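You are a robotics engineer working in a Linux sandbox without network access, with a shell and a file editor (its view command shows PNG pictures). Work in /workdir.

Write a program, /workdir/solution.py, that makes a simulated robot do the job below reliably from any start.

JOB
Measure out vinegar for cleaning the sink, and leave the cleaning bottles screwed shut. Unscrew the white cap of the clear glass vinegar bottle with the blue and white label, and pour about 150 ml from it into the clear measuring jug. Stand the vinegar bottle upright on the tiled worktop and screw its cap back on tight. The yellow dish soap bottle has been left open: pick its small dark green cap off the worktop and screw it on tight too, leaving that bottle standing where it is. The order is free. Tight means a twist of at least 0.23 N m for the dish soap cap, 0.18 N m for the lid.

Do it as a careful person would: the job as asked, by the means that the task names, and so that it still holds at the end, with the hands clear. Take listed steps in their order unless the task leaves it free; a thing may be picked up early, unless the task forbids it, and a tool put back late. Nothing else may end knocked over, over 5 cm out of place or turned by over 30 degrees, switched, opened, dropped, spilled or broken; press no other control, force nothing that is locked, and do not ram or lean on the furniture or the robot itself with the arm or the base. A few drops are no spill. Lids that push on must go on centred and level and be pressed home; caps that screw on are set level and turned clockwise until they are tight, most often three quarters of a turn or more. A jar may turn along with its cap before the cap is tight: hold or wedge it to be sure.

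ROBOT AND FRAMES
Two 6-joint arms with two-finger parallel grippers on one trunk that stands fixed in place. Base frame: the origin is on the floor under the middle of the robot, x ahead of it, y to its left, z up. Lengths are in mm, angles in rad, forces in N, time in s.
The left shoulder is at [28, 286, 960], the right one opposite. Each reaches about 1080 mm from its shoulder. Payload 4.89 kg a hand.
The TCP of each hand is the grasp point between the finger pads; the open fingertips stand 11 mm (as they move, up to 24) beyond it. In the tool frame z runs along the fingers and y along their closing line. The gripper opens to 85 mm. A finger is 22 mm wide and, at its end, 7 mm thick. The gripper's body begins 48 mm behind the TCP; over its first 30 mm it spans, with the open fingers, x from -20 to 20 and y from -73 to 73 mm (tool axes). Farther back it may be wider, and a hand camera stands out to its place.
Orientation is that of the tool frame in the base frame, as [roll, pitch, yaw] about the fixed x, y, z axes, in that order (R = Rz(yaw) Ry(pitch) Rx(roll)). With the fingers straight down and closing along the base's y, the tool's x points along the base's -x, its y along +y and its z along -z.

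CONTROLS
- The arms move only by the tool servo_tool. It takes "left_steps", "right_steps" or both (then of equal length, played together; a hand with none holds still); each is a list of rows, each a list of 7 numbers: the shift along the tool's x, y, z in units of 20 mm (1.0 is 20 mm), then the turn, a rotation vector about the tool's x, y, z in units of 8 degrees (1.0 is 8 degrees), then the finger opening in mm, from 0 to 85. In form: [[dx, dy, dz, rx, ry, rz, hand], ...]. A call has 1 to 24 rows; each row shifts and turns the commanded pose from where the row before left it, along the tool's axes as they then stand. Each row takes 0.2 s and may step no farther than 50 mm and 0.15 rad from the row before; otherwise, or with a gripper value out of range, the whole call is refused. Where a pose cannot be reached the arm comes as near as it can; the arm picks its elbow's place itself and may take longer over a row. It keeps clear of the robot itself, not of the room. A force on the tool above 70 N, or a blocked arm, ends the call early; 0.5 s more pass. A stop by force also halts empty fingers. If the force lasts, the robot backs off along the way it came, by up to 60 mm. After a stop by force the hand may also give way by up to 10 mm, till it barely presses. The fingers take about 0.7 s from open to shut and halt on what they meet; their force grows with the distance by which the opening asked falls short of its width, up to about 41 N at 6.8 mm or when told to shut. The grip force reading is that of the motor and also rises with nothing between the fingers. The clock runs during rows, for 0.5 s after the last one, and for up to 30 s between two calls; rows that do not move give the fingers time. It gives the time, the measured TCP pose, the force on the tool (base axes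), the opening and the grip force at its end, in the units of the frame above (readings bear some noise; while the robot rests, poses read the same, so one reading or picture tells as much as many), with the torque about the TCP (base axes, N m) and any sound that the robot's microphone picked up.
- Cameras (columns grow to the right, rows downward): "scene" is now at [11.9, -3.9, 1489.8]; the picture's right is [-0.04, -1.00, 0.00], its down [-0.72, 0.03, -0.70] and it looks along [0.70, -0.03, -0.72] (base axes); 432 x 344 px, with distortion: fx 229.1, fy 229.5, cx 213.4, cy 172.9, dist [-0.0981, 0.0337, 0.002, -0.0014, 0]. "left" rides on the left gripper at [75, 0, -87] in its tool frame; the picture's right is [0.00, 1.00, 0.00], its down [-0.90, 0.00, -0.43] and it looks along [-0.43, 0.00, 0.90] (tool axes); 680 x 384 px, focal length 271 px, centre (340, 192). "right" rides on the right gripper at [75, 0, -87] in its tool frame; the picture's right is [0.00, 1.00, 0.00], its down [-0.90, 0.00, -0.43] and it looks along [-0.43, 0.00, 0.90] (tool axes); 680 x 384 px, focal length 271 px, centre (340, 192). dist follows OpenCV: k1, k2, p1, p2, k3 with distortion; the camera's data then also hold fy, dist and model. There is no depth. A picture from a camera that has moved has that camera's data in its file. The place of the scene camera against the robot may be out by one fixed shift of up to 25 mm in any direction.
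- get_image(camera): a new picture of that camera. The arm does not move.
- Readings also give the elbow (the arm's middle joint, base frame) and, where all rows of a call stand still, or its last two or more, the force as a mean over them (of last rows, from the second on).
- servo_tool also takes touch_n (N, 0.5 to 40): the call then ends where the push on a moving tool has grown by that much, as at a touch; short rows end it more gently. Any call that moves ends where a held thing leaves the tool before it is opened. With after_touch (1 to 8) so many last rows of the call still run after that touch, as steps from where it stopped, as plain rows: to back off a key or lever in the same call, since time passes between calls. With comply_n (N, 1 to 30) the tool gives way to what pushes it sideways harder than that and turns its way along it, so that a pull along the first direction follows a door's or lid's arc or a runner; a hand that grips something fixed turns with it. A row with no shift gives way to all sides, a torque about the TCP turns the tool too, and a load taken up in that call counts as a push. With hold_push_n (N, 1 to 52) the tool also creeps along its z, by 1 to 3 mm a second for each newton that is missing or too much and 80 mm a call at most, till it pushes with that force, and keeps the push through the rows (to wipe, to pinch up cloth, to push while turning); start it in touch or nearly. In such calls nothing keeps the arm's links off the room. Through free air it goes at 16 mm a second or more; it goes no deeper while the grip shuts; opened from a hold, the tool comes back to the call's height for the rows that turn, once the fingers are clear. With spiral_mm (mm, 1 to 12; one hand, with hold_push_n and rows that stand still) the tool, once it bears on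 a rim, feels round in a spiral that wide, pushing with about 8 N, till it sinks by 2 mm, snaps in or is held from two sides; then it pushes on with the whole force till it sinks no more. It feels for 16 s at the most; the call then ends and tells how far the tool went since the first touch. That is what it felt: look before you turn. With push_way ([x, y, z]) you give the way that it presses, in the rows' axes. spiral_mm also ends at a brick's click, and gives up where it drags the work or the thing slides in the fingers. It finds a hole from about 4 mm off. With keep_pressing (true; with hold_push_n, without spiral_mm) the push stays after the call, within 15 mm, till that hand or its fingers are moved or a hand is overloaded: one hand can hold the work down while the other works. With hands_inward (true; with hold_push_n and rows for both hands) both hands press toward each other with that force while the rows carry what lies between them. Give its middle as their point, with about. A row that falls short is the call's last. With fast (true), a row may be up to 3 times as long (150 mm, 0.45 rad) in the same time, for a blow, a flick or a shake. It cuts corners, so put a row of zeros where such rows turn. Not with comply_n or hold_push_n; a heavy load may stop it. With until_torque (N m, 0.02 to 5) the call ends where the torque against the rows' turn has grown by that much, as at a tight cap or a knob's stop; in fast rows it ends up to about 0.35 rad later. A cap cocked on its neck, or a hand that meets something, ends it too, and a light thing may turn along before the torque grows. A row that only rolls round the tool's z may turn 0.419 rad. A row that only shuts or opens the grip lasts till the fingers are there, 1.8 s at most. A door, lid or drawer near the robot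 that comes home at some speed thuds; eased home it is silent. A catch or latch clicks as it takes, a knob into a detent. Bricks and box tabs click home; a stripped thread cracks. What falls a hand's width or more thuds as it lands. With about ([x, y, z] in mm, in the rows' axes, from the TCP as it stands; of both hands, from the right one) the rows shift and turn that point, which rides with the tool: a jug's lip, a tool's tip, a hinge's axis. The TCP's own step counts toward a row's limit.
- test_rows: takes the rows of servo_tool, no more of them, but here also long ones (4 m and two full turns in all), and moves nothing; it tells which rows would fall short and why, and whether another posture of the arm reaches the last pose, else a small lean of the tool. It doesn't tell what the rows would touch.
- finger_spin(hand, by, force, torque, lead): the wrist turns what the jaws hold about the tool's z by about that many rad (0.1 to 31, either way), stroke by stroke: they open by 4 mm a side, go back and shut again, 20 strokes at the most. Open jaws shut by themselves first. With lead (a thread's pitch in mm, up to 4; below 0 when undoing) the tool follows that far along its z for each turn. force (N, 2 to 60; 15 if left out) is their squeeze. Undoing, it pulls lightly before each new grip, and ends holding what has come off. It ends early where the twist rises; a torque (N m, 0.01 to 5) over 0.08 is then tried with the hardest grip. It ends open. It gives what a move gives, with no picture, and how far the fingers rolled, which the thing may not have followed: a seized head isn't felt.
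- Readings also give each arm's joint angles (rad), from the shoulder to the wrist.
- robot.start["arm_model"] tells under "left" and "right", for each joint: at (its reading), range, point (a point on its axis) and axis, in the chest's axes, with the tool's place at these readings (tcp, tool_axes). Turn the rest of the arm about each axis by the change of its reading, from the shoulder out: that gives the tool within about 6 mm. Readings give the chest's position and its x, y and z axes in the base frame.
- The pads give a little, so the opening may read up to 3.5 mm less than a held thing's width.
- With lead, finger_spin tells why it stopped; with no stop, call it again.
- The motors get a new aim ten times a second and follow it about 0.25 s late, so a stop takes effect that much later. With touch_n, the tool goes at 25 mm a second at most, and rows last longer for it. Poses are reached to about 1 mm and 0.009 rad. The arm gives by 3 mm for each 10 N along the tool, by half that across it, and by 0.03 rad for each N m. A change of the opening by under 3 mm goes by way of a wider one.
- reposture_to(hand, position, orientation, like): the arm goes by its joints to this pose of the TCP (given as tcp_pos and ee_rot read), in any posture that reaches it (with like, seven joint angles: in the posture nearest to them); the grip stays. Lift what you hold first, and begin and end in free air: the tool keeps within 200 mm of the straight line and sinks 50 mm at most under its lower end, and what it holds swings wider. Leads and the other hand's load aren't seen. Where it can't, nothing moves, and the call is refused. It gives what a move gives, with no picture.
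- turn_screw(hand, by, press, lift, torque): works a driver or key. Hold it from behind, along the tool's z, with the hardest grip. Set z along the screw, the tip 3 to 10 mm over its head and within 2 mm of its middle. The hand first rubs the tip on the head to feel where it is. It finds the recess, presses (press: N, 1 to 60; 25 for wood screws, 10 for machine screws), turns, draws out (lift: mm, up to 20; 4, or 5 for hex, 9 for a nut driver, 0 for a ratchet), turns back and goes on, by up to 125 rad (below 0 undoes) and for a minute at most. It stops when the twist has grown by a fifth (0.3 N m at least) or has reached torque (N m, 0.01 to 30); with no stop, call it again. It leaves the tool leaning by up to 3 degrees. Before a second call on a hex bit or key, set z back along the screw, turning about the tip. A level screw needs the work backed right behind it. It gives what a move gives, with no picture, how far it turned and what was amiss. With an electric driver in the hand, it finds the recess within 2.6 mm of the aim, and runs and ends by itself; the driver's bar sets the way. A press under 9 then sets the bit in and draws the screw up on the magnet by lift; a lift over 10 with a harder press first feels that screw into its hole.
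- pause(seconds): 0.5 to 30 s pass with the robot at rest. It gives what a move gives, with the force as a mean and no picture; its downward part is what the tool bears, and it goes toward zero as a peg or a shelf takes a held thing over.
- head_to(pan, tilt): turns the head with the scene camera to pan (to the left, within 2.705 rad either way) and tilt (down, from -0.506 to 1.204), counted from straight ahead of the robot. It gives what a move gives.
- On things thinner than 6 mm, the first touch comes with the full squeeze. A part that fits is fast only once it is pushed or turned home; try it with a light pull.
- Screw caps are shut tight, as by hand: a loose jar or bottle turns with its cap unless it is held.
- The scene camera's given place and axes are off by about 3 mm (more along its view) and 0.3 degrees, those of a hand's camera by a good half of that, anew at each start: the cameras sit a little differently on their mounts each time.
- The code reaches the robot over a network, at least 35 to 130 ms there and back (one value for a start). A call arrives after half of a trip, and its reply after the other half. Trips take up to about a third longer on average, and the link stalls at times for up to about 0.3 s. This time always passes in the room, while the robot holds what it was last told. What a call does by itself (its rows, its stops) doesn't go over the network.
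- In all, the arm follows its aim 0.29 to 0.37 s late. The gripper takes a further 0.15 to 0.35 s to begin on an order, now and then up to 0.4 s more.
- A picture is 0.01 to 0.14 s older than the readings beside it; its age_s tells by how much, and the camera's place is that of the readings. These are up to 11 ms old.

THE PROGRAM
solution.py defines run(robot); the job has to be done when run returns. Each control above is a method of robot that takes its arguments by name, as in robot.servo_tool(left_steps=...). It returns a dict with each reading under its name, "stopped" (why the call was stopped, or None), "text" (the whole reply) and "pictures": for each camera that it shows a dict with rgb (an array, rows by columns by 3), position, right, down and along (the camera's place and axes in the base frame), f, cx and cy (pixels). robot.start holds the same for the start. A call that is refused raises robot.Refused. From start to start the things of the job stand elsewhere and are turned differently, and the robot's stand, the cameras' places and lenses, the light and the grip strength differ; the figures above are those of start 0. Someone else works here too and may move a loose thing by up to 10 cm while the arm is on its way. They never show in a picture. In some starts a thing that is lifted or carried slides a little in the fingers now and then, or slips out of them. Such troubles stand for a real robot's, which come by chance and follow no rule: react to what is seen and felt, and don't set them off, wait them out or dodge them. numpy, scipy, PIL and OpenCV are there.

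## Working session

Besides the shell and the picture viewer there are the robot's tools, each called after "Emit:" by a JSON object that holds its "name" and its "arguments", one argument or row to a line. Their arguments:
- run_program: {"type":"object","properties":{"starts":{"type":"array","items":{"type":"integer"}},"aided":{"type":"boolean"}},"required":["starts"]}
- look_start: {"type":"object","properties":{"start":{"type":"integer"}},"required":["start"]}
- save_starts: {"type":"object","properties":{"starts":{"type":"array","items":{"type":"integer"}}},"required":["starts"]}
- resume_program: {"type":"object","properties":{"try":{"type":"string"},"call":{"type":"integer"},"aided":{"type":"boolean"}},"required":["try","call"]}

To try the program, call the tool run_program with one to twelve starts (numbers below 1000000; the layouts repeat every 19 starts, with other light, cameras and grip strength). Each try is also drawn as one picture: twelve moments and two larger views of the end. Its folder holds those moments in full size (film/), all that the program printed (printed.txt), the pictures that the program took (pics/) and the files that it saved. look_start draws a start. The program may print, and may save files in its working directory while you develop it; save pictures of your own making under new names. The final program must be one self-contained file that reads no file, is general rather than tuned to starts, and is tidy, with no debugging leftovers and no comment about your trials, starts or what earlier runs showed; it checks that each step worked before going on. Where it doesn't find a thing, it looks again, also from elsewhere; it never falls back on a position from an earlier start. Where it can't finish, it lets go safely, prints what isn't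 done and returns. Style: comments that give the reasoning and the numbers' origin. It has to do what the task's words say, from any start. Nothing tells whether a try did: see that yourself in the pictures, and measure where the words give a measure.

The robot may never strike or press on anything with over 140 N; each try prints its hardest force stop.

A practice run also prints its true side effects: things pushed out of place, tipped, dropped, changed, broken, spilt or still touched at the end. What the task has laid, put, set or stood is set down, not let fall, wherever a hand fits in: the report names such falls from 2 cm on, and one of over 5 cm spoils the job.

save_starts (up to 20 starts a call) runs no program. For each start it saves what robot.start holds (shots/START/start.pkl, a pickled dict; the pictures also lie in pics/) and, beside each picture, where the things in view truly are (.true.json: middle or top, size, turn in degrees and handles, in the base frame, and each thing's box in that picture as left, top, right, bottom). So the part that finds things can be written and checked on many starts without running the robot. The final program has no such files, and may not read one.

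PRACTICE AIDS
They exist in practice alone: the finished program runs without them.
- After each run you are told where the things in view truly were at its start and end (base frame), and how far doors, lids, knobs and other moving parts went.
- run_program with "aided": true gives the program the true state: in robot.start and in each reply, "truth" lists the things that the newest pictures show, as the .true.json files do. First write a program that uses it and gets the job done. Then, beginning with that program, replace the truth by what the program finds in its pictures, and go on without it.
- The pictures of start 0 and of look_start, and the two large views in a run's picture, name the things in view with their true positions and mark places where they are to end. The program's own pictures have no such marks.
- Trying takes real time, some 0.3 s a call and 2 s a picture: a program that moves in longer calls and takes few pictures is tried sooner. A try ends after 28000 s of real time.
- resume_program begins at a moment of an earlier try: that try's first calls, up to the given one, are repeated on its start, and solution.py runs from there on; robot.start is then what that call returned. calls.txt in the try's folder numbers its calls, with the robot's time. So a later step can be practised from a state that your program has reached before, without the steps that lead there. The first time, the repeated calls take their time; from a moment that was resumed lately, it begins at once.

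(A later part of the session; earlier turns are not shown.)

```bash
cd /workdir && sed -n 520,1030p solution.py
```

```text
            self.line(hand, (aim[0] + 0.7 * miss, rot(0.7 * swing) @ aim[1]))

    def grip(self, hand, opening):
        """Set the fingers; the second row lets them settle, as they may begin up to 0.75 s late."""
        self.opening[hand] = float(opening)
        self.follow(hand, [self.aim[hand]])
        self.follow(hand, [self.aim[hand]])

    def spin(self, hand, **arguments):
        stopped = self.call("finger_spin", hand=hand, **arguments)["stopped"]
        self.aim[hand] = self.pose(hand)
        return stopped or ""

    def reposture(self, hand, pose):
        self.call("reposture_to", hand=hand, position=pose[0].tolist(), like=solve_arm(hand, pose).joints,
                  orientation=Rotation.from_matrix(pose[1]).as_euler("xyz").tolist())
        self.aim[hand] = self.pose(hand)


# ---------------------------------------------------------------------------- planning

GRIP_HEIGHT = 82.0      # both bottles are straight here, and the wrist clears the worktop
STAND_OFF = 110.0       # the bottle hand comes down this far short of a bottle and looks again
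CAP_OPENING = 55.0      # leaves 11 mm or more on either side of a cap
HOVER = 60.0            # at this height the cap hand and its cap pass over another cap
LOOK_RISE = 75.0        # from this high over a bottle's mouth, a held cap does not hide it
OVER_ALL = 290.0        # at this height the cap hand is clear of all that stands there
STEEPEST = 102.0        # degrees of tilt; by then the bottle would be nearly empty
SAFE_GAP, AMPLE_GAP = 8.0, 35.0
SPARE_REACH = 10.0      # a closer look may show a thing this much farther off
BARE_DEPTH = 250.0      # the crockery begins this far behind the worktop's front edge
# Where the crockery, the kettle and the tall things at the back are, measured from pictures, as
# (distance from the front edge, height, length from the left end).
CLUTTER = ((275, 70, 2000), (300, 250, 270), (480, 290, 2000))
CUPBOARD_DEPTH, CUPBOARD_Z = 365.0, 1435.0   # the wall cupboard's handles and underside


def skimming_height(axes):
    """The TCP's height at which nearly shut fingertips, 24 mm beyond it and 22 mm wide, clear the worktop."""
    return 24 * abs(axes[2, 2]) + 11 * abs(axes[2, 0]) + 1.5


def ways_across(start, goal, levels, either_way):
    """Rows' poses of the ways from start to goal that cross between these heights: first the
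    straight ones, then those that bow up or toward the robot. If either_way, also with the hand
    rolling the long way round, as it may have to, to stay in its joint's range."""
    for bow in ([0, 0, 0], [0, 0, 100], [-120, 0, 0], [-240, 0, 0]):
        for level in levels:
            a, b = ((np.array([*pose[0][:2], z]), pose[1]) for pose, z in zip((start, goal), level))
            halfway = a[1] @ rot(rotvec(a[1].T @ b[1]) / 2)
            for roll in (0.0, math.pi) if either_way else (0.0,):
                via = (a[0] + b[0]) / 2 + bow, rot(UP * roll) @ halfway
                # A row at rest at each corner keeps the arm from cutting it.
                yield [pose for leg in ((start, a), (a, via), (via, b), (b, goal))
                       for pose in between(*leg, 35.0, 0.13) + [leg[1]] * (leg[1] is not via)]


class Room:
    """What stands where, and which ways are free."""

    def __init__(self, hands):
        self.hands = hands
        self.front = self.left_end = None     # x of the worktop's front edge, y of its left end
        self.places = {}                      # thing -> (x, y), for things that stand on the worktop
        self.handle = None                    # the azimuth of the jug's handle, once seen
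        self.load = {"left": None, "right": None}   # balls round what a hand carries, in its frame

    def posts(self, without=()):
        """The things on the worktop, as upright cylinders."""
        posts = [(*place, radius, TOP + height) for thing, place in self.places.items()
                 if thing not in without for radius, height in thing.hull]
        if JUG in self.places and JUG not in without:
            # The handle stands out to 105 mm from the jug's axis and the spout, opposite, to 74.
            # As long as the handle is unseen, it may be on any side.
            sides = np.arange(12) * math.pi / 6 if self.handle is None else [self.handle]
            posts += [(*(self.places[JUG] + out * heading(a)[:2]), radius, TOP + height)
                      for a in sides for out, radius, height in ((83, 22, 135), (-54, 20, 145))]
        return posts

    def balls(self, hand, pose=None, opening=None):
        """Balls round an arm and its load, as it stands now unless a pose is given."""
        pose = self.hands.aim[hand] if pose is None else pose
        balls = arm_balls(hand, pose, self.hands.width(hand) if opening is None else opening)
        return balls if self.load[hand] is None else np.vstack([balls, placed(self.load[hand], pose)])

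    def gap(self, hand, poses, without=(), opening=None, alone=False, shy=False):
        """The least clearance of an arm over some poses; minus infinity if one is out of reach.

        If alone, the other arm does not count. If shy, the places of the clutter do.
        """
        if not reaches(hand, poses):
            return -math.inf
        balls = np.vstack([self.balls(hand, pose, opening) for pose in poses])
        gap = gap_to_posts(balls, self.posts(without))
        if not alone:
            gap = min(gap, gap_between(balls, self.balls(OTHER[hand])))
        if self.front is not None:
            x, y, z, radius = balls.T
            boxes = [[self.left_end - y], [self.front + CUPBOARD_DEPTH - x, CUPBOARD_Z - z]]
            boxes += [[self.front + depth - x, z - TOP - height, self.left_end - length - y]
                      for depth, height, length in CLUTTER if shy]
            gap = min(gap, np.min([np.linalg.norm(np.maximum(box, 0), axis=0) - radius for box in boxes]))
        return gap

    def route(self, hand, goal, without=(), alone=False):
        """Rows' poses to a goal: up, across and down, as low as is amply clear, else the clearest."""
        start = self.hands.aim[hand]
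        ends, shy_ends = (self.gap(hand, [start, goal], without, alone=alone, shy=shy) for shy in (False, True))
        shy = shy_ends >= min(ends, SAFE_GAP)
        ends = shy_ends if shy else ends
        low, high = sorted((start[0][2], goal[0][2]))
        levels = [(start[0][2], goal[0][2]), (high, high), (low, low)]
        if hand == BOTTLE_HAND and self.load[hand] is not None:      # an open bottle is best carried low
            levels.insert(0, levels.pop())
        levels += [(z, z) for z in (1120.0, 1200.0, 1260.0, 1320.0) if z > low]
        if not shy:      # one end lies among the crockery, so the way across has to be high
            levels = [level for level in levels if min(level) >= min(high, TOP + OVER_ALL)]
        best_gap, best = min(SAFE_GAP, ends - 3), None
        for poses in ways_across(start, goal, levels, either_way=hand == CAP_HAND):
            gap = self.gap(hand, poses, without, alone=alone, shy=shy)
            if AMPLE_GAP > gap > ends - 3:      # no way is wider than its ends, so the rest of it decides
                rest = [p for p in poses if min(np.linalg.norm(p[0] - end[0]) for end in (start, goal)) > 80]
                gap = self.gap(hand, rest, without, alone=alone, shy=shy) if rest else AMPLE_GAP
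            if gap >= AMPLE_GAP:
                return poses
            if gap > best_gap:
                best_gap, best = gap, poses
        if best is None:
            raise NoWay(f"no clear way for the {hand} arm")
        return best

    def bare_spots(self, near):
        """Spots on the worktop's front strip, where no crockery is; the nearest first."""
        return sorted((np.array([self.front + depth, y]) for depth in np.arange(90.0, BARE_DEPTH - 50, 35.0)
                       for y in np.arange(-200.0, self.left_end - 230, 35.0)), key=lambda spot: apart(spot, near))

    def waiting_poses(self, balls):
        """Poses of the cap hand clear of some balls: high up at the worktop's left end or, with a
        cap in it, low over a bare spot, as one would hold a small thing that can roll."""
        points = [above((self.front + depth, self.left_end - aside), height) for depth in (150, 70, -60, -160)
                  for aside in (240, 340) for height in (320, 390, 460)]
        if self.load[CAP_HAND] is not None:
            points = [above(spot, HOVER) for spot in self.bare_spots(self.hands.aim[CAP_HAND][0])[::3]] + points
        poses = []
        for pose in (rolled_down(point, 0.0) for point in points):
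            gap = self.gap(CAP_HAND, [pose], shy=True)
            if gap > SAFE_GAP:
                poses.append((min(gap + 20, gap_between(self.balls(CAP_HAND, pose), balls), 50.0), pose))
        return [pose for gap, pose in sorted(poses, key=lambda p: -p[0]) if gap > SAFE_GAP]

    def lookouts(self, place, radius, height):
        """Poses of the cap hand that face a thing: first by how freely they see it, then steep and near."""
        target = above(place, height / 2)
        points = np.array([above(place, z) + radius * heading(a) for z in (0, height) for a in range(6)])
        hiding = np.vstack([self.balls(BOTTLE_HAND)] + [
            chain(above(spot, 30), above(spot, thing.height - 50), thing.width / 2, 4)
            for thing, spot in self.places.items() if thing in (VINEGAR, SOAP) and apart(spot, place) > 30])
        poses = []
        for yaw in np.arange(-2.4, 1.0, 0.3):
            for lean in (0.35, 0.65, 0.95):
                for distance in (260.0, 340.0):
                    axes = down_axes(yaw, lean)
                    pose = target - distance * axes[:, 2], axes
                    if self.gap(CAP_HAND, [pose], shy=True) > AMPLE_GAP:
                        merit = -hidden(pose[0] + axes @ CAMERA_IN_TOOL, points, hiding).mean()
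                        # From full stretch the arm could not rise over things on its way back.
                        merit += 0.1 * reaches(CAP_HAND, [pose], spare=50)
                        poses.append((merit - 0.1 * lean - distance / 2000, pose))
        return [pose for _, pose in sorted(poses, key=lambda p: -p[0])]

    @staticmethod
    def way_in(place, azimuth, dip):
        """The bottle hand's poses over its stand-off, at it, and round a bottle."""
        grasp = above(place, GRIP_HEIGHT), side_axes(azimuth, dip)
        stand_off = shifted(grasp, -STAND_OFF * heading(azimuth) + 20 * UP)
        return shifted(stand_off, 200 * UP - 30 * heading(azimuth)), stand_off, grasp

    def way_in_poses(self, place, azimuth, dip):
        over, stand_off, grasp = self.way_in(place, azimuth, dip)
        return [over] + between(over, stand_off, 70, 1) + between(stand_off, grasp, 40, 1)

    def side_grasps(self, bottle, without=()):
        """(merit, gap, azimuth, dip) of the free ways to a bottle, the best first.

        Given room, an azimuth near 0.5 rad is best: the wrist is then in the middle of its range.
        """
        ways = []
        for dip in (0.2, 0.05):         # nearly level, the arm reaches 30 mm farther
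            for azimuth in np.arange(-0.5, 1.75, 0.05):
                poses = self.way_in_poses(self.places[bottle], azimuth, dip)
                gap = self.gap(BOTTLE_HAND, poses, (bottle, *without), 85.0, alone=True)
                if gap > 0:             # the hand goes in by touch
                    merit = min(gap, 50.0) - 15 * abs(azimuth - 0.5) + 30 * dip
                    ways.append((merit + 15 * reaches(BOTTLE_HAND, poses, SPARE_REACH), gap, azimuth, dip))
        return sorted(ways, reverse=True)

    def way_down(self, place, cap, lean=0.0):
        """(gap, axes) for the cap hand to go straight down to the worktop, rolled as little as may be."""
        ways = []
        for roll in np.linspace(-2.6, 2.6, 17):
            axes = rolled_down(above(place, 0), roll)[1] @ rot([0.0, lean, 0.0])
            poses = [(above(place, z), axes) for z in np.linspace(skimming_height(axes), OVER_ALL, 6)]
            gap, shy_gap = (min(AMPLE_GAP, self.gap(CAP_HAND, poses, (cap,), CAP_OPENING, shy=shy))
                            for shy in (False, True))
            ways.append((gap + shy_gap / 4 - abs(roll), gap, axes))
        return max(ways, key=lambda way: way[0])[1:]

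    def cap_place(self, cap, lean, keep_free, for_turning):
        """(place, axes) to lay the held cap down at: the nearest spot with a hand's room all round."""
        posts = self.posts(without=(cap,)) + [(*place, VINEGAR.width / 2) for place in keep_free]
        best_gap, best = SAFE_GAP, None
        for spot in self.bare_spots(self.hands.aim[CAP_HAND][0]):
            gap = min([(apart(spot, post) - post[2] - 45.0) / 2 for post in posts] + [AMPLE_GAP])
            if gap > best_gap and not (for_turning and self.turning_yaw(spot, cap) is None):
                ways = [self.way_down(spot, cap, some) for some in dict.fromkeys((lean, 0.0))]
                gap = min([gap] + [way[0] for way in ways])
                if gap > best_gap:
                    best_gap, best = gap, (spot, ways[0][1])
        if best is None:
            raise NoWay(f"there is no room to lay the {cap.name} down")
        return best

    @staticmethod
    def quarter_turn(place, yaw, heights):
        """The cap hand's poses that tip a cap by 90 degrees about its middle, which is at the
        first of the heights before and at the second after.

        The hand leans from 50 degrees with its camera up to 40 with it down. On the way the cap
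        is lifted by 10 mm, so that its corners clear the worktop.
        """
        axes = [down_axes(yaw, lean) for lean in np.radians(np.linspace(-50, 40, 14))]
        middle = sum(end[2] * (height - skimming_height(end)) for end, height in zip((axes[0], axes[-1]), heights))
        poses = [(above(place, z) - a @ middle, a) for z, a in zip(np.linspace(*heights, len(axes)), axes)]
        return poses[:1] + [shifted(pose, 10 * UP) for pose in poses] + poses[-1:]

    def turning_yaw(self, place, cap):
        """The yaw at which the cap hand has the most room to turn a cap over at a place, or None."""
        best_gap, best = SAFE_GAP, None
        if place[0] > self.front + 60:
            for yaw in sorted(np.arange(-3.0, 3.1, 0.25), key=abs):
                poses = self.quarter_turn(place, yaw, (cap.width / 2,) * 2)[::3]
                poses += [shifted(poses[end], rise * UP) for end in (0, -1) for rise in (100, 200)]
                gap = min(self.gap(CAP_HAND, poses, (cap,), CAP_OPENING, shy=True), 20.0)
                if gap > best_gap:
                    best_gap, best = gap, yaw
        return best

    def cap_hand_gap(self, place, spare_reach):
        """The cap hand's clearance while it looks at and turns the vinegar bottle's cap at a place."""
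        poses = [rolled_down(above(place, VINEGAR.height + rise), roll)
                 for rise in (10.0, LOOK_RISE) for roll in (-2.4, -0.8, 0.8, 2.4)]
        if not reaches(CAP_HAND, poses, spare_reach):
            return -math.inf
        return self.gap(CAP_HAND, poses, (VINEGAR,), 50.0, alone=True)

    def later_ways(self):
        """For the soap bottle and each loose cap, the ways to it as (worth in mm of room, balls)."""
        choices = []
        if SOAP in self.places:
            # Far round to the left, the wrist comes near its singular posture.
            choices.append([(gap - 40 * max(0.0, azimuth - 1.0), BOTTLE_HAND, 85.0,
                             self.way_in_poses(self.places[SOAP], azimuth, dip))
                            for _, gap, azimuth, dip in self.side_grasps(SOAP, without=(VINEGAR,))])
        for cap in {WHITE_CAP, GREEN_CAP} & self.places.keys():
            ways = [[rolled_down(above(self.places[cap], 25), roll)] for roll in (-2.4, -0.8, 0.8, 2.4)]
            choices.append([(0.0, CAP_HAND, CAP_OPENING, poses) for poses in ways
                            if self.gap(CAP_HAND, poses, (cap, VINEGAR), CAP_OPENING, alone=True) > SAFE_GAP])
        return [[(worth + max(0.0, AMPLE_GAP - max(way[0] for way in ways)),
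                  np.vstack([arm_balls(hand, pose, opening) for pose in poses]))
                 for worth, hand, opening, poses in ways] for ways in choices if ways]

    def vinegar_place(self, near, dip):
        """(place, azimuth) to stand the vinegar bottle at, as near to a given place as may be.

        Both hands have to get at it there, and it should leave a way to each later target free.
        """
        later_ways, others = self.later_ways(), self.posts(without=(VINEGAR,))
        best_gap, best = SAFE_GAP, None
        for spot in [near] * bool(near[0] > self.front + 70) + self.bare_spots(near):
            hull = [(*spot, radius, TOP + height) for radius, height in VINEGAR.hull]
            # 90 mm round its axis leave room for a gripper at it or at its neighbour.
            gap = min([apart(spot, post) - post[2] - 90.0 for post in others] + [AMPLE_GAP])
            for ways in later_ways:
                if gap > best_gap:
                    left = max(min(worth, gap_to_posts(balls, hull) - 10) for worth, balls in ways)
                    gap = min(gap, max(left, SAFE_GAP + 1))      # at worst, it has to stand somewhere
            if gap > best_gap:
                gap = min(gap, self.cap_hand_gap(spot, 2 * SPARE_REACH))
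            for azimuth in (0.5, 0.7, 0.3, 0.9, 0.1, 1.1, -0.1):
                if gap > best_gap:
                    poses = self.way_in_poses(spot, azimuth, dip)
                    lifted = shifted(poses[-1], 130 * UP)
                    own = min(gap, self.gap(BOTTLE_HAND, poses + [lifted], (VINEGAR,), 85.0, alone=True))
                    if not reaches(BOTTLE_HAND, poses, SPARE_REACH):
                        own = min(own, 2 * SAFE_GAP)
                    if own > best_gap:
                        best_gap, best = own, (spot, azimuth)
        if best is None:
            raise NoWay("no free place for the vinegar bottle")
        return best

    @staticmethod
    def pouring_pose(jug, azimuth, side, tilt, mouth, upright):
        """The bottle hand's pose with the bottle tilted toward the jug (side 1: to the right).

        mouth is the bottle's mouth and upright its axes when standing, both in the tool's frame.
        Level, the mouth is 42 mm over the rim, which the body (33 mm) then clears, and 15 mm
        short of the jug's axis, as the stream falls forward. Less tilted, it is higher, so that
        the bottle's foot stays over the rim.
        """
        lean = max(0.0, math.cos(tilt))
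        axes = rot(heading(azimuth) * side * tilt) @ rot(UP * azimuth) @ upright.T
        back = side * heading(azimuth + math.pi / 2) * (15 + 130 * lean ** 3)
        return above(jug, JUG.height + 42 + 215 * lean) + back - axes @ mouth, axes

    def pouring_way(self, mouth, upright):
        """(azimuth, side) with the most room for the whole tilt."""
        ways = []
        for side in (1, -1):
            for azimuth in np.arange(-0.6, 1.3, 0.15):
                poses = [self.pouring_pose(self.places[JUG], azimuth, side, tilt, mouth, upright)
                         for tilt in np.linspace(0, math.radians(STEEPEST), 9)]
                gap = min(self.gap(BOTTLE_HAND, poses, (JUG,), alone=True),
                          self.gap(BOTTLE_HAND, poses, alone=True) + 45)
                # The bottle's foot stays over the worktop's bare front part.
                foot = poses[-1][0] + poses[-1][1] @ (mouth - VINEGAR.height * upright[:, 2])
                deep = max(0.0, foot[0] - self.front - BARE_DEPTH)
                if gap > 20:
                    ways.append((min(gap, 50.0) - 10 * abs(azimuth - 0.2) + 5 * side - deep / 5, azimuth, side))
        if not ways:
            raise NoWay("no room to pour into the jug")
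        return max(ways)[1:]


# ---------------------------------------------------------------------------- keeping track

MOVED = 15.0            # sightings of a thing that stands still differ by up to 10 mm


class Eyes:
    """Takes pictures and keeps the room's places up to date."""

    def __init__(self, hands, room):
        self.hands, self.room = hands, room
        self.mount_error = {"left": np.zeros(3), "right": np.zeros(3)}    # in the tool's frame

    def view(self, hand, masked=True, picture=None):
        """A view from a hand; unmasked for a close look, in which the fingers' balls would hide too much."""
        picture = picture or self.hands.call("get_image", camera=hand)["pictures"][hand]
        pose, balls = self.hands.pose(hand), [np.zeros((0, 4))]
        if masked:
            fingers = gripper_balls(self.hands.width(hand))
            balls += [placed(b, pose) for b in (fingers[fingers[:, 2] > -70], self.room.load[hand]) if b is not None]
            balls.append(self.room.balls(OTHER[hand]))
        return View(picture, pose, self.mount_error[hand], np.vstack(balls))

    def locate(self, thing, views, anywhere=False, refine=True):
        """Seek a thing, near its last place if it has one, and note where it is. Tells if it was seen."""
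        room = self.room
        last = room.places.get(thing)
        low, high = np.array([room.front, -650.0]), np.array([room.front + 450, room.left_end])
        if last is not None and not anywhere:      # someone may have moved it by 100 mm
            feet = lattice(np.maximum(low, last - 125), np.minimum(high, last + 125), 4.0)
        else:                # seen at under 20 degrees, the clutter's edges run together and match anything
            feet = lattice(low, high, 4.0)
            feet = feet[np.any([np.linalg.norm(feet - v.eye, axis=1) < 3 * (v.eye[2] - TOP) for v in views], axis=0)]
        for other, place in room.places.items():
            if other is not thing:
                feet = feet[np.linalg.norm(feet[:, :2] - place, axis=1) > (thing.width + other.width) / 2 - 10]
        if len(feet) == 0:
            return False
        best, place = best_among(views, thing.outline, feet)
        stayed = last is not None and apart(place, last) < MOVED
        # A match where the thing last stood needs less proof, and one elsewhere needs more, unless
        # that place is seen to be empty.
        doubt = 0.75 if stayed else 1.0 if last is None or in_sight(views, thing, last) else 1.25
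        if best < doubt * thing.sure or not (stayed or in_sight(views, thing, place)):
            return False
        if refine or not stayed:
            room.places[thing] = place
        if thing is JUG and (room.handle is None or not stayed):
            room.handle = find_handle(views, place)
        return True

    def nothing_moved(self, views, without=()):
        """Update the places of whatever the views show elsewhere; tells if there was no such thing."""
        before = dict(self.room.places)
        for thing in before:
            if thing not in without:
                self.locate(thing, views, refine=False)
        return all(self.room.places[thing] is place for thing, place in before.items())

    def fit_top(self, bottle, views):
        """(whether it is open, its axis as each view has it) from close views of a bottle's top.

        Here and in the close looks below, the least merit is about half that of a true match.
        """
        for is_open, outline in ((True, bottle.open_top), (False, bottle.shut_top)):
            fits = [best_near([view], outline, self.room.places[bottle], 18.0, 1.0, is_open) for view in views]
            fits = [best_near([view], outline, place, 1.5, 0.25, is_open) for view, (_, place) in zip(views, fits)]
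            if min(best for best, _ in fits) > 0.25 and apart(fits[0][1], fits[-1][1]) < MOVED:
                return is_open, [place for _, place in fits]
        raise Trouble(f"the top of the {bottle.name} is not to be seen")

    def upside_down(self, cap, view):
        """Whether a close view shows the inside of a cap that lies on the worktop."""
        return best_near([view], cap.hollow, self.room.places[cap], 1.0, 0.5, strict=True)[0] > 0.25

    @staticmethod
    def cap_reach(cap, views):
        """How far the held cap's lower edge lies beyond the TCP; it may have slid along the fingers.

        The cap is the same in all the views, while the edges of what lies behind it differ.
        """
        lengths = np.arange(-2.0, 38.0, 0.5)
        merits = merit(view.round_thing(cap.gripped, view.tcp + np.outer(lengths, view.tool_axes[:, 2]))
                       for view in views)
        if merits.max() < 0.2:
            raise Trouble(f"the {cap.name} does not sit straight in the fingers")
        return lengths[merits.argmax()]


# ---------------------------------------------------------------------------- the job

NEWTONS_PER_ML = 0.00987          # vinegar weighs 1.006 g a ml
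WANTED_ML = 150.0
TOLERANCE_ML = 12.0               # three times the noise of the difference of two 30 s weighings
LEAST_WEIGHT = 1.5                # even empty, the vinegar bottle would weigh more
LIGHT_TOUCH = 4.0                 # well over the 0.5 N of noise in the force reading
WOUND_UP = 2.7                    # a roll near the joint's end, which leaves most of a turn


class Job:
    """The bottle hand holds a bottle from the side while the cap hand works on it from above.

    Each task starts from what is known to be done, so it can be taken up again after trouble.
    """

    def __init__(self, robot):
        self.robot = robot
        self.hands = Hands(robot)
        self.room = Room(self.hands)
        self.eyes = Eyes(self.hands, self.room)
        self.first_views = [self.eyes.view(hand, picture=robot.start["pictures"][hand]) for hand in OTHER]
        self.cap = self.bottle = None     # what the hands hold
        self.dip = 0.0                    # of the grasp on the bottle
        self.taken_from = None            # where the vinegar bottle stood, while it is in the air
        self.not_tight = {SOAP}
        self.full_weight = None           # of the open vinegar bottle before pouring, N
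        self.poured, self.tilt = 0.0, 0.0     # ml so far, and the steepest tilt so far in degrees

    # ------------------------------------------------------------------------ moving about

    def move(self, hand, pose, **options):
        """A straight move that must not meet anything."""
        stopped = self.hands.line(hand, pose, **options)
        if stopped:
            raise Trouble(f"the {hand} arm was stopped: {stopped}")

    def go(self, hand, goal, without=(), then=()):
        """Go round things to a goal. The bottle hand has right of way, also for the poses in then."""
        poses = self.room.route(hand, goal, without, alone=hand == BOTTLE_HAND)
        if hand == BOTTLE_HAND:
            self.make_room([*poses, *then])
        stopped = self.hands.follow(hand, poses + [goal])
        if stopped:
            raise Trouble(f"the {hand} arm was stopped: {stopped}")

    def go_to_first(self, poses):
        """Send the cap hand to the first of the poses that it can get to; tells if there was one."""
        for pose in poses[:40]:
            try:
                self.go(CAP_HAND, pose)
                return True
            except NoWay:
                pass
        return False

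    def make_room(self, poses, always=False):
        """Have the cap hand step aside from these poses of the bottle hand."""
        balls = np.vstack([self.room.balls(BOTTLE_HAND, pose) for pose in poses])
        if always or gap_between(balls, self.room.balls(CAP_HAND)) < AMPLE_GAP:
            if not self.go_to_first(self.room.waiting_poses(balls)):
                raise NoWay(f"the {CAP_HAND} arm cannot step aside")

    def step_aside(self):
        self.make_room([self.hands.aim[BOTTLE_HAND]], always=True)

    def rise(self, height):
        """Take the cap hand straight up to a height over the worktop."""
        point, axes = self.hands.aim[CAP_HAND]
        self.move(CAP_HAND, (above(point, height), axes), step=12)

    def resting_pose(self):
        """The bottle hand's pose high over the front edge, whence it sees most of the worktop."""
        return np.array([self.room.front - 50, -230.0, 1270.0]), side_axes(-0.1, 0.5)

    # ------------------------------------------------------------------------ looking

    def survey(self):
        """Find the worktop and, in three views together, the things on it."""
        hands, room, eyes = self.hands, self.room, self.eyes
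        # Both poses are near those of the start, and 180 mm higher than the tallest bottle.
        self.move(CAP_HAND, (np.array([420.0, 300.0, 1320.0]), down_axes(0.0, 0.3)))
        views = [eyes.view(CAP_HAND)]
        if room.front is None:
            self.move(BOTTLE_HAND, (np.array([340.0, -250.0, 1320.0]), down_axes(0.0)))
            worktop = find_worktop(self.first_views + views) or find_worktop(views + [eyes.view(BOTTLE_HAND)])
            if worktop is None:
                raise Trouble("the worktop's edges are not to be seen")
            room.front, room.left_end = worktop
```

```bash
cd /workdir && sed -n 1030,1530p solution.py
```

```text
            room.front, room.left_end = worktop
        hands.reposture(BOTTLE_HAND, self.resting_pose())
        self.move(BOTTLE_HAND, self.resting_pose())
        self.move(CAP_HAND, (np.array([room.front - 30, 60.0, 1300.0]), down_axes(0.0, 0.3)))
        views += [eyes.view(BOTTLE_HAND), eyes.view(CAP_HAND)]
        things = SOAP, VINEGAR, JUG, GREEN_CAP        # the plainest first: a place found is taken
        for thing in things:
            eyes.locate(thing, views)
        for thing in things:
            if thing not in room.places or (thing is JUG and room.handle is None):
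                self.search(thing, views)

    def search(self, thing, earlier_views=(), lost_at=None):
        """Look for a thing with the cap hand: from two sides where it last was, then all along
        the worktop. Tells if it was found."""
        room = self.room
        last = room.places.get(thing, lost_at)
        spots = [] if last is None else [last] * 2
        spots += [(room.front + 150, y) for y in np.arange(room.left_end - 280, -500, -280)]
        views, stood = list(earlier_views), []
        for spot in spots:
            if self.go_to_first([pose for pose in room.lookouts(spot, thing.width / 2, thing.height)
                                 if all(apart(pose[0], point) > 120 for point in stood)]):
                stood.append(self.hands.aim[CAP_HAND][0])
                views.append(self.eyes.view(CAP_HAND))
                self.eyes.nothing_moved(views[-1:], (thing, self.bottle))
                if any(self.eyes.locate(thing, views[-n:], anywhere=len(stood) > 1) for n in (3, 1)):
                    return True
        return False

    def find(self, thing):
        if not self.search(thing):
            raise Trouble(f"the {thing.name} is not to be found standing on the worktop")

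    def confirm(self, thing, view):
        """(whether the view shows the thing, whether all is still as the plan had it)."""
        planned = self.room.places[thing]
        seen = self.eyes.locate(thing, [view])
        calm = self.eyes.nothing_moved([view], (thing,))
        return seen, seen and calm and apart(planned, self.room.places[thing]) < MOVED

    def look_at_top(self, last_roll):
        """Find the held bottle's top exactly. Gives (whether it is open, the views).

        The two views are half a turn apart: their mean is free of the error of the camera's
        mount, and their difference measures that error for later views.
        """
        views = []
        for roll in (last_roll - math.copysign(math.pi, last_roll), last_roll):
            point = above(self.room.places[self.bottle], self.bottle.height + LOOK_RISE)
            self.go(CAP_HAND, rolled_down(point, roll))
            views.append(self.eyes.view(CAP_HAND, masked=False))
        is_open, (first, second) = self.eyes.fit_top(self.bottle, views)
        self.room.places[self.bottle] = (first + second) / 2
        error = np.array([*(first - second) / 2, 0.0])
        views[0].eye -= error
        views[1].eye += error
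        self.eyes.mount_error[CAP_HAND] += self.hands.pose(CAP_HAND)[1].T @ error
        return is_open, views

    # ------------------------------------------------------------------------ the bottle hand

    def grips(self, hand, thing):
        """Whether the opening fits a thing's width; the pads give by up to 3.5 mm."""
        return -4.5 < self.hands.width(hand) - thing.width < 2.5

    def hold(self, bottle):
        """Have a bottle stand in the hand; the vinegar is moved if the cap hand can't get at it."""
        if self.bottle is not bottle:
            self.release()
            self.grasp(bottle)
            if bottle is VINEGAR and self.room.cap_hand_gap(self.room.places[VINEGAR], SPARE_REACH) < 0:
                self.lift()
        if self.taken_from is not None:
            self.set_down()
            self.regrip()

    def grasp(self, bottle):
        """Grasp a standing bottle from the side, looking twice more on the way."""
        room = self.room
        seen = bottle in room.places
        for _ in range(5):
            if not seen:
                self.find(bottle)
            ways = room.side_grasps(bottle)
            if not ways:
                raise NoWay(f"there is no room to grasp the {bottle.name}")
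            azimuth, self.dip = ways[0][2:]
            over, *lower = room.way_in(room.places[bottle], azimuth, self.dip)
            self.go(BOTTLE_HAND, over, then=lower)
            seen, as_planned = self.confirm(bottle, self.eyes.view(BOTTLE_HAND))
            if not as_planned or not self.eyes.nothing_moved([self.eyes.view(CAP_HAND)], (bottle,)):
                continue
            self.move(BOTTLE_HAND, room.way_in(room.places[bottle], azimuth, self.dip)[1], step=25)
            seen, as_planned = self.confirm(bottle, self.eyes.view(BOTTLE_HAND))
            if as_planned:
                _, stand_off, grasp = room.way_in(room.places[bottle], azimuth, self.dip)
                poses = [stand_off] + between(stand_off, grasp, 10, 1) + [grasp] * 2
                self.bottle = bottle
                if self.hands.follow(BOTTLE_HAND, poses, touch_n=LIGHT_TOUCH):
                    raise Trouble(f"the hand met something on its way round the {bottle.name}")
                self.hands.grip(BOTTLE_HAND, 0)
                self.regrip()
                return
            self.move(BOTTLE_HAND, over)
        raise Trouble(f"the {bottle.name} is not where it was seen")

    def regrip(self):
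        """Let the bottle settle flat on its foot between the fingers, and grip it again."""
        self.hands.grip(BOTTLE_HAND, self.bottle.width + 10)
        self.hands.grip(BOTTLE_HAND, 0)
        if not self.grips(BOTTLE_HAND, self.bottle):
            raise Trouble(f"the {self.bottle.name} is not in the hand")
        self.room.places[self.bottle] = self.hands.pose(BOTTLE_HAND)[0][:2]

    def release(self):
        """Let go of the bottle, back off the way the hand came in, and rest."""
        if self.bottle is None:
            return
        self.set_down()
        self.hands.grip(BOTTLE_HAND, 85)
        # Under the other hand's work, the commanded pose may have crept by some mm.
        point, axes = self.hands.aim[BOTTLE_HAND] = self.hands.pose(BOTTLE_HAND)
        over, stand_off, _ = self.room.way_in(point, math.atan2(axes[1, 2], axes[0, 2]), self.dip)
        stand_off[0][2] = max(stand_off[0][2], point[2])      # it is higher if the bottle has slipped down
        self.make_room([stand_off, over])
        self.move(BOTTLE_HAND, stand_off, step=15)
        self.bottle = None
        self.move(BOTTLE_HAND, over)
        self.go(BOTTLE_HAND, self.resting_pose())
        self.eyes.nothing_moved([self.eyes.view(BOTTLE_HAND)])

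    def note_load(self, grip_height):
        """Have the planning allow for the vinegar bottle, held so high over its foot."""
        up = side_axes(0.0, self.dip)[2]
        self.room.load[BOTTLE_HAND] = np.vstack([
            chain(up * (low - grip_height), up * (high - grip_height), radius, n)
            for low, high, radius, n in ((25, 135, 35, 4), (170, 220, 21, 3))])

    def lift(self):
        """Take the held vinegar bottle off the worktop."""
        self.taken_from = self.room.places.pop(VINEGAR)
        self.note_load(GRIP_HEIGHT)
        self.move(BOTTLE_HAND, shifted(self.hands.aim[BOTTLE_HAND], 20 * UP), step=5)
        self.check_bottle()

    def check_bottle(self, seconds=1):
        """See that the lifted vinegar bottle sits in the hand as it was grasped. Gives its weight.

        It is grasped at its centre of weight, so when it is tilted, 0.17 N m mean that it has slid
        by about 30 mm. That still leaves its mouth 14 mm inside the jug's rim.
        """
        weight = self.hands.weigh(BOTTLE_HAND, seconds)
        if weight < LEAST_WEIGHT or not self.grips(BOTTLE_HAND, VINEGAR) or self.hands.moment(BOTTLE_HAND) > 0.17:
            raise Trouble("the vinegar bottle has slipped in the hand")
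        return weight

    def set_down(self):
        """Stand the vinegar bottle on the worktop, if it is in the air, and keep hold of it."""
        if self.taken_from is None:
            return
        # One that has slipped past its shoulder hangs by its collar, 205 mm over its foot.
        grip_height = GRIP_HEIGHT if self.grips(BOTTLE_HAND, VINEGAR) else 205.0
        self.note_load(grip_height)
        place, azimuth = self.room.vinegar_place(self.taken_from, self.dip)
        axes = side_axes(azimuth, self.dip)
        # The last 55 mm go by touch, as it may have slid that far along its straight part unnoticed.
        # 8 N are its weight and a little more.
        self.go(BOTTLE_HAND, (above(place, grip_height + 55), axes))
        if not self.hands.line(BOTTLE_HAND, (above(place, GRIP_HEIGHT - 15), axes), step=2, touch_n=8):
            raise Trouble("the vinegar bottle did not meet the worktop")
        self.taken_from = self.room.load[BOTTLE_HAND] = None
        self.room.places[VINEGAR] = place

    # ------------------------------------------------------------------------ pouring

    def measure_vinegar(self):
        """Open the vinegar bottle, pour what still lacks into the jug and stand the bottle down."""
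        if self.poured > WANTED_ML - TOLERANCE_ML:
            return
        hands, room = self.hands, self.room
        if JUG not in room.places:
            self.find(JUG)
        self.hold(VINEGAR)
        if self.cap is not WHITE_CAP:
            self.unscrew()
        self.lay_down(keep_free=[room.vinegar_place(room.places[VINEGAR], self.dip)[0]])
        self.find(JUG)
        self.step_aside()
        upright = side_axes(0.0, self.dip).T
        point, axes = hands.pose(BOTTLE_HAND)
        mouth = axes.T @ (above(room.places[VINEGAR], VINEGAR.height) - point)
        self.lift()
        for _ in range(5):
            if self.poured > WANTED_ML - TOLERANCE_ML:
                self.hold(VINEGAR)
                return
            self.pour(mouth, upright)
        raise Trouble("the vinegar does not run")

    def weigh(self, seconds):
        """Update the amount poured from the weight that the bottle has lost."""
        weight = self.check_bottle(seconds)
        self.full_weight = self.full_weight or weight
        self.poured = (self.full_weight - weight) / NEWTONS_PER_ML

    def pour(self, mouth, upright):
        """Go over the jug and, if it is still there, tilt the bottle step by step, weighing it."""
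        hands, room = self.hands, self.room
        jug = room.places[JUG]
        azimuth, side = room.pouring_way(mouth, upright)

        def tilting(start, end, step):
            tilts = np.linspace(start, end, 2 + int(abs(end - start) / step))
            return [room.pouring_pose(jug, azimuth, side, math.radians(t), mouth, upright) for t in tilts]

        sweep = tilting(0, STEEPEST, 10)
        self.go(BOTTLE_HAND, sweep[0])
        self.check_bottle()
        self.weigh(30)
        self.find(JUG)
        if apart(jug, room.places[JUG]) > MOVED:
            return
        self.make_room(sweep)
        # At 6.5 N the vinegar stands at the label's top and reaches the lip at 85 degrees; the steps
        # begin 5 degrees short of that, and sooner for a fuller bottle.
        tilt = max(self.tilt - 0.5, 80.0 - 20 * max(0.0, self.full_weight - 6.5))
        try:
            stopped = hands.follow(BOTTLE_HAND, tilting(0, tilt, 4) + tilting(tilt, tilt, 1))
            self.check_bottle()
            self.eyes.nothing_moved([self.eyes.view(CAP_HAND)])
            while (not stopped and apart(jug, room.places[JUG]) <= MOVED
                   and self.poured < WANTED_ML - 5 and tilt < STEEPEST):
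                # The surface in the level bottle, 110 square cm, lies 15 cm behind the lip, so a degree
                # more pours 30 ml. A degree for each 50 ml that lack comes up to the amount from below.
                running = self.poured > 30
                step = max(0.15, (WANTED_ML - self.poured) / 50) if running else 2.0
                stopped = hands.follow(BOTTLE_HAND, tilting(tilt, tilt + step, 1))
                tilt += step
                self.tilt = max(self.tilt, tilt)
                if running:
                    hands.call("pause", seconds=8)      # the stream dies away
                self.weigh(25 if running else 5)
        finally:
            lean = math.degrees(math.acos(min(1.0, hands.aim[BOTTLE_HAND][1][2] @ upright[:, 2])))
            back = tilting(lean, 0, 4.5)
            hands.follow(BOTTLE_HAND, between(hands.aim[BOTTLE_HAND], back[0], 20, 0.1) + back[1:])
        if stopped:
            raise Trouble(f"the {BOTTLE_HAND} arm was stopped: {stopped}")
        self.weigh(30)

    # ------------------------------------------------------------------------ the cap hand

    def grip_cap(self, cap, pose):
        """Go down round a cap by touch and grip it."""
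        if self.hands.line(CAP_HAND, pose, step=5, touch_n=LIGHT_TOUCH + 1):
            raise Trouble(f"the fingers met something on their way round the {cap.name}")
        self.hands.centre(CAP_HAND, pose)
        self.hands.grip(CAP_HAND, 0)
        self.cap, self.room.load[CAP_HAND] = cap, np.array([[0.0, 0.0, 14.0, 20.0]])
        self.check_cap()
        self.room.places.pop(cap, None)

    def check_cap(self):
        if not self.grips(CAP_HAND, self.cap):
            raise Trouble(f"the {self.cap.name} is not in the fingers")

    def open_cap_hand(self):
        self.hands.grip(CAP_HAND, CAP_OPENING)
        self.cap = self.room.load[CAP_HAND] = None

    def unscrew(self):
        """Take the cap off the held bottle, if it has it on, and keep it in the hand."""
        bottle = self.bottle
        self.hands.opening[CAP_HAND] = CAP_OPENING
        if self.look_at_top(-WOUND_UP)[0]:
            return
        # The pads then cover the cap but not the collar under it.
        self.grip_cap(bottle.cap, rolled_down(above(self.room.places[bottle], bottle.height + 6), -WOUND_UP))
        self.not_tight.add(bottle)
        for force in (40, 60, 60):
            if "come off" in self.hands.spin(CAP_HAND, by=-15, force=force, lead=-THREAD_PITCH):
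                self.rise(bottle.height + LOOK_RISE)
                self.check_cap()
                return
        raise Trouble(f"the {bottle.cap.name} does not come off")

    def pick_up(self, cap):
        """Pick a cap off the worktop, looking twice more on the way.

        One that has fallen or been moved may have to be fetched from beside a thing, with the
        hand leaning away from it, or be turned over first.
        """
        room = self.room
        seen = cap in room.places
        for _ in range(7):
            if not seen or room.way_down(room.places[cap], cap)[0] <= SAFE_GAP:
                self.release()          # the other arm hides it or is in the way
            if not seen:
                self.find(cap)
            for lean in (0.0, 0.6, -0.6, 0.9):
                gap, axes = room.way_down(room.places[cap], cap, lean)
                if gap > SAFE_GAP:
                    break
            else:
                raise NoWay(f"there is no room to pick up the {cap.name}")
            for height in (OVER_ALL, HOVER):
                self.go(CAP_HAND, (above(room.places[cap], height), axes), without=(cap,))
                view = self.eyes.view(CAP_HAND)
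                seen, as_planned = self.confirm(cap, view)
                if not as_planned:
                    break
            else:
                upside_down = self.eyes.upside_down(cap, view)
                if not (upside_down and self.turn_over(cap)):
                    middle = room.places[cap] - (0.0 if upside_down else cap.rounding) * axes[:2, 0]
                    self.grip_cap(cap, (above(middle, skimming_height(axes)), axes))
                    self.rise(HOVER)
                    self.check_cap()
                    if not upside_down and not lean:
                        return
                    self.lay_down(for_turning=upside_down)
        raise Trouble(f"the {cap.name} cannot be picked up")

    def turn_over(self, cap):
        """Tip a cap onto its side and from there onto its rim. Tells if there was room for that."""
        self.release()
        yaw = self.room.turning_yaw(self.room.places[cap], cap)
        if yaw is None:
            return False
        flat, on_side = cap.height / 2, cap.width / 2
        first, second = (self.room.quarter_turn(self.room.places[cap], yaw, heights)
                         for heights in ((flat, on_side), (on_side, flat)))
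        self.go(CAP_HAND, shifted(first[0], 40 * UP), without=(cap,))
        # While the hand swings back, its fingers stay close by the cap, so that it can't roll off.
        for way_there, turn in (([], first), (second[-2:0:-1], second)):
            for poses, opening in ((way_there + turn[:1], 0), (turn[1:], cap.width + 8)):
                if self.hands.follow(CAP_HAND, poses[:-1]) or self.hands.line(CAP_HAND, poses[-1], step=4):
                    raise Trouble(f"the hand was stopped while it turned the {cap.name} over")
                self.hands.grip(CAP_HAND, opening)
        self.open_cap_hand()
        self.rise(HOVER)
        return True

    def lay_down(self, keep_free=(), for_turning=False):
        """Set the held cap, if there is one, on a free spot of the worktop."""
        cap = self.cap
        if cap is None:
            return
        lean = round(math.asin(self.hands.aim[CAP_HAND][1][2, 0]), 1)
        place, axes = self.room.cap_place(cap, lean, keep_free, for_turning)
        self.go(CAP_HAND, (above(place, 45), axes))
        if not self.hands.line(CAP_HAND, (above(place, 10), axes), step=2, touch_n=LIGHT_TOUCH):
            raise Trouble(f"the {cap.name} did not meet the worktop")
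        self.check_cap()
        self.open_cap_hand()
        self.room.places[cap] = place
        self.rise(HOVER)

    def seat_cap(self):
        """Set the held cap over the held bottle's neck, down to the thread."""
        hands, bottle, cap = self.hands, self.bottle, self.cap
        is_open, views = self.look_at_top(WOUND_UP)
        self.check_cap()
        if not is_open:
            raise Trouble(f"the mouth of the {bottle.name} is not to be seen")
        on_rim = above(self.room.places[bottle], bottle.height + self.eyes.cap_reach(cap, views))
        self.move(CAP_HAND, rolled_down(on_rim + 14 * UP, WOUND_UP), step=15)
        # The joints' play depends on the way they last moved, so it is worked off while going down.
        # That ends 5 mm over the rim, as the picture gives the cap's edge no better.
        for _ in range(3):
            miss = (on_rim - hands.pose(CAP_HAND)[0]) * [1, 1, 0]
            self.move(CAP_HAND, shifted(hands.aim[CAP_HAND], 0.7 * miss - 3 * UP), step=2)
        deepest = shifted(hands.aim[CAP_HAND], -(cap.depth + 13) * UP)
        if not hands.line(CAP_HAND, deepest, step=2, touch_n=LIGHT_TOUCH):
            raise Trouble(f"the {cap.name} did not meet the neck")
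        # A light push takes the cap past the rim's edge; if two won't do, it feels round for the neck.
        for feeling in ({}, {}, {"spiral_mm": 6}):
            hands.follow(CAP_HAND, [hands.aim[CAP_HAND]] * 8, hold_push_n=8, **feeling)
            if self.cap_is_over_neck():
                return
        raise Trouble(f"the {cap.name} does not go over the neck")

    def cap_is_over_neck(self):
        """Ease the pressed cap up, nudge it each way and set it down where it bears no side load.

        Of the 5 mm of lift, the arm's give and play take 3.5. Over the rim the cap then moves
        freely, while a neck inside it resists both ways: the two arms give by about 1 mm for each N.
        """
        pose = self.hands.aim[CAP_HAND]
        side, forces = pose[1][:, 1], []
        for nudge in (-3 * side, 3 * side):
            self.move(CAP_HAND, shifted(pose, 5 * UP + nudge), step=1.5)
            forces.append(self.hands.force(CAP_HAND, 1) * [1, 1, 0])
        self.move(CAP_HAND, shifted(pose, np.mean(forces, axis=0)), step=1.5)
        return np.linalg.norm(forces, axis=1).min() > 0.7      # five times the noise

    def tighten_cap(self):
        """Turn the seated cap clockwise till it is tight, let go and see that it is on."""
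        hands, bottle, cap = self.hands, self.bottle, self.cap
        # The first 5.3 rad, the joint's range, go in one grip, so that the fingers never open on a
        # loose cap. A twist of 0.15 N m is well over the thread's friction and short of tight.
        for _ in range(2):
            point, axes = hands.aim[CAP_HAND]
            snug = hands.follow(CAP_HAND, [(point, rot(-UP * 0.14 * i) @ axes) for i in range(1, 20)],
                                hold_push_n=4, until_torque=0.15)
            if snug:
                break
        self.check_cap()
        if snug and WOUND_UP - hands.roll(CAP_HAND) < 2.0:
            raise Trouble(f"the {cap.name} jams after less than a third of a turn")
        if not snug and not self.cap_is_fast():
            raise Trouble(f"the thread of the {cap.name} has not taken")
        for _ in range(3):
            if "torque asked" in hands.spin(CAP_HAND, by=12, force=30, lead=THREAD_PITCH, torque=cap.torque):
                break
        else:
            raise Trouble(f"the {cap.name} does not come tight")
        self.open_cap_hand()
        self.rise(bottle.height + LOOK_RISE)
        if self.eyes.fit_top(bottle, [self.eyes.view(CAP_HAND, masked=False)])[0]:
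            raise Trouble(f"the {bottle.name} is still open")
        self.not_tight.discard(bottle)

    def cap_is_fast(self):
        """Try the held cap with a light pull; one that is not fast ends lifted clear of the neck."""
        pose = self.hands.aim[CAP_HAND]
        fast = self.hands.line(CAP_HAND, shifted(pose, 20 * UP), step=2, touch_n=10)
        if fast:
            self.hands.line(CAP_HAND, pose)
        return bool(fast)

    def shut(self, bottle):
        """Fetch a bottle's cap, screw it on tight and take both hands away."""
        if bottle not in self.not_tight:
            return
        # After trouble, the cap may sit askew in the fingers or on the neck, so it is taken afresh.
        self.lay_down()
        if bottle.cap not in self.room.places:
            self.hold(bottle)
            self.unscrew()
        if self.cap is None:
            self.pick_up(bottle.cap)
        self.hold(bottle)
        self.seat_cap()
        self.tighten_cap()
        self.step_aside()
        self.release()

    # ------------------------------------------------------------------------ the whole

    def recover(self):
        """After trouble: the bottle stands, a cap is held only if it is free, and a lost one is sought."""
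        cap, point = self.cap, self.hands.aim[CAP_HAND][0]
        on_neck = (self.bottle in self.room.places
                   and np.linalg.norm(point - above(self.room.places[self.bottle], self.bottle.height)) < 30)
        if cap is None or not self.grips(CAP_HAND, cap) or self.cap_is_fast():
            self.open_cap_hand()
        if point[2] < TOP + OVER_ALL:
            self.rise(point[2] - TOP + 45)      # off a neck or the worktop
        if self.taken_from is not None and self.hands.weigh(BOTTLE_HAND, 1) < LEAST_WEIGHT:
            self.taken_from = self.room.load[BOTTLE_HAND] = None
            self.room.places[VINEGAR] = self.hands.pose(BOTTLE_HAND)[0][:2]
        self.release()
        if cap is not self.cap and not on_neck:
            self.search(cap, lost_at=point[:2])

    def let_go(self):
        """Set down whatever is still held and take both hands clear."""
        self.recover()
        self.lay_down()
        self.step_aside()

    def attempt(self, task, tries):
        """Run a task, recovering before each further try. Tells if it came to its end."""
        for again in range(tries):
            try:
                if again:
                    self.recover()
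                task()
                return True
            except (Trouble, self.robot.Refused) as trouble:
                print(f"Trouble: {trouble}")
        return False

    def run(self):
        if self.attempt(self.survey, 2):
            # The vinegar comes first, as it can then be stood out of the way to the soap bottle.
            for task in (self.measure_vinegar, lambda: self.shut(VINEGAR), lambda: self.shut(SOAP)):
                if not self.attempt(task, 4):
                    self.attempt(self.recover, 2)
            self.attempt(self.let_go, 2)
        undone = [f"the {bottle.name} is not screwed shut" for bottle in self.not_tight]
        if abs(self.poured - WANTED_ML) > 2 * TOLERANCE_ML:
            undone.append(f"the jug has not got {WANTED_ML:.0f} ml of vinegar")
        undone += [f"the {thing.name} is still in the hand" for thing in (self.bottle, self.cap) if thing]
        print(f"Poured {self.poured:.0f} ml by weight.", "Not done: " + "; ".join(undone) if undone else "All done.")


def run(robot):
    Job(robot).run()
```

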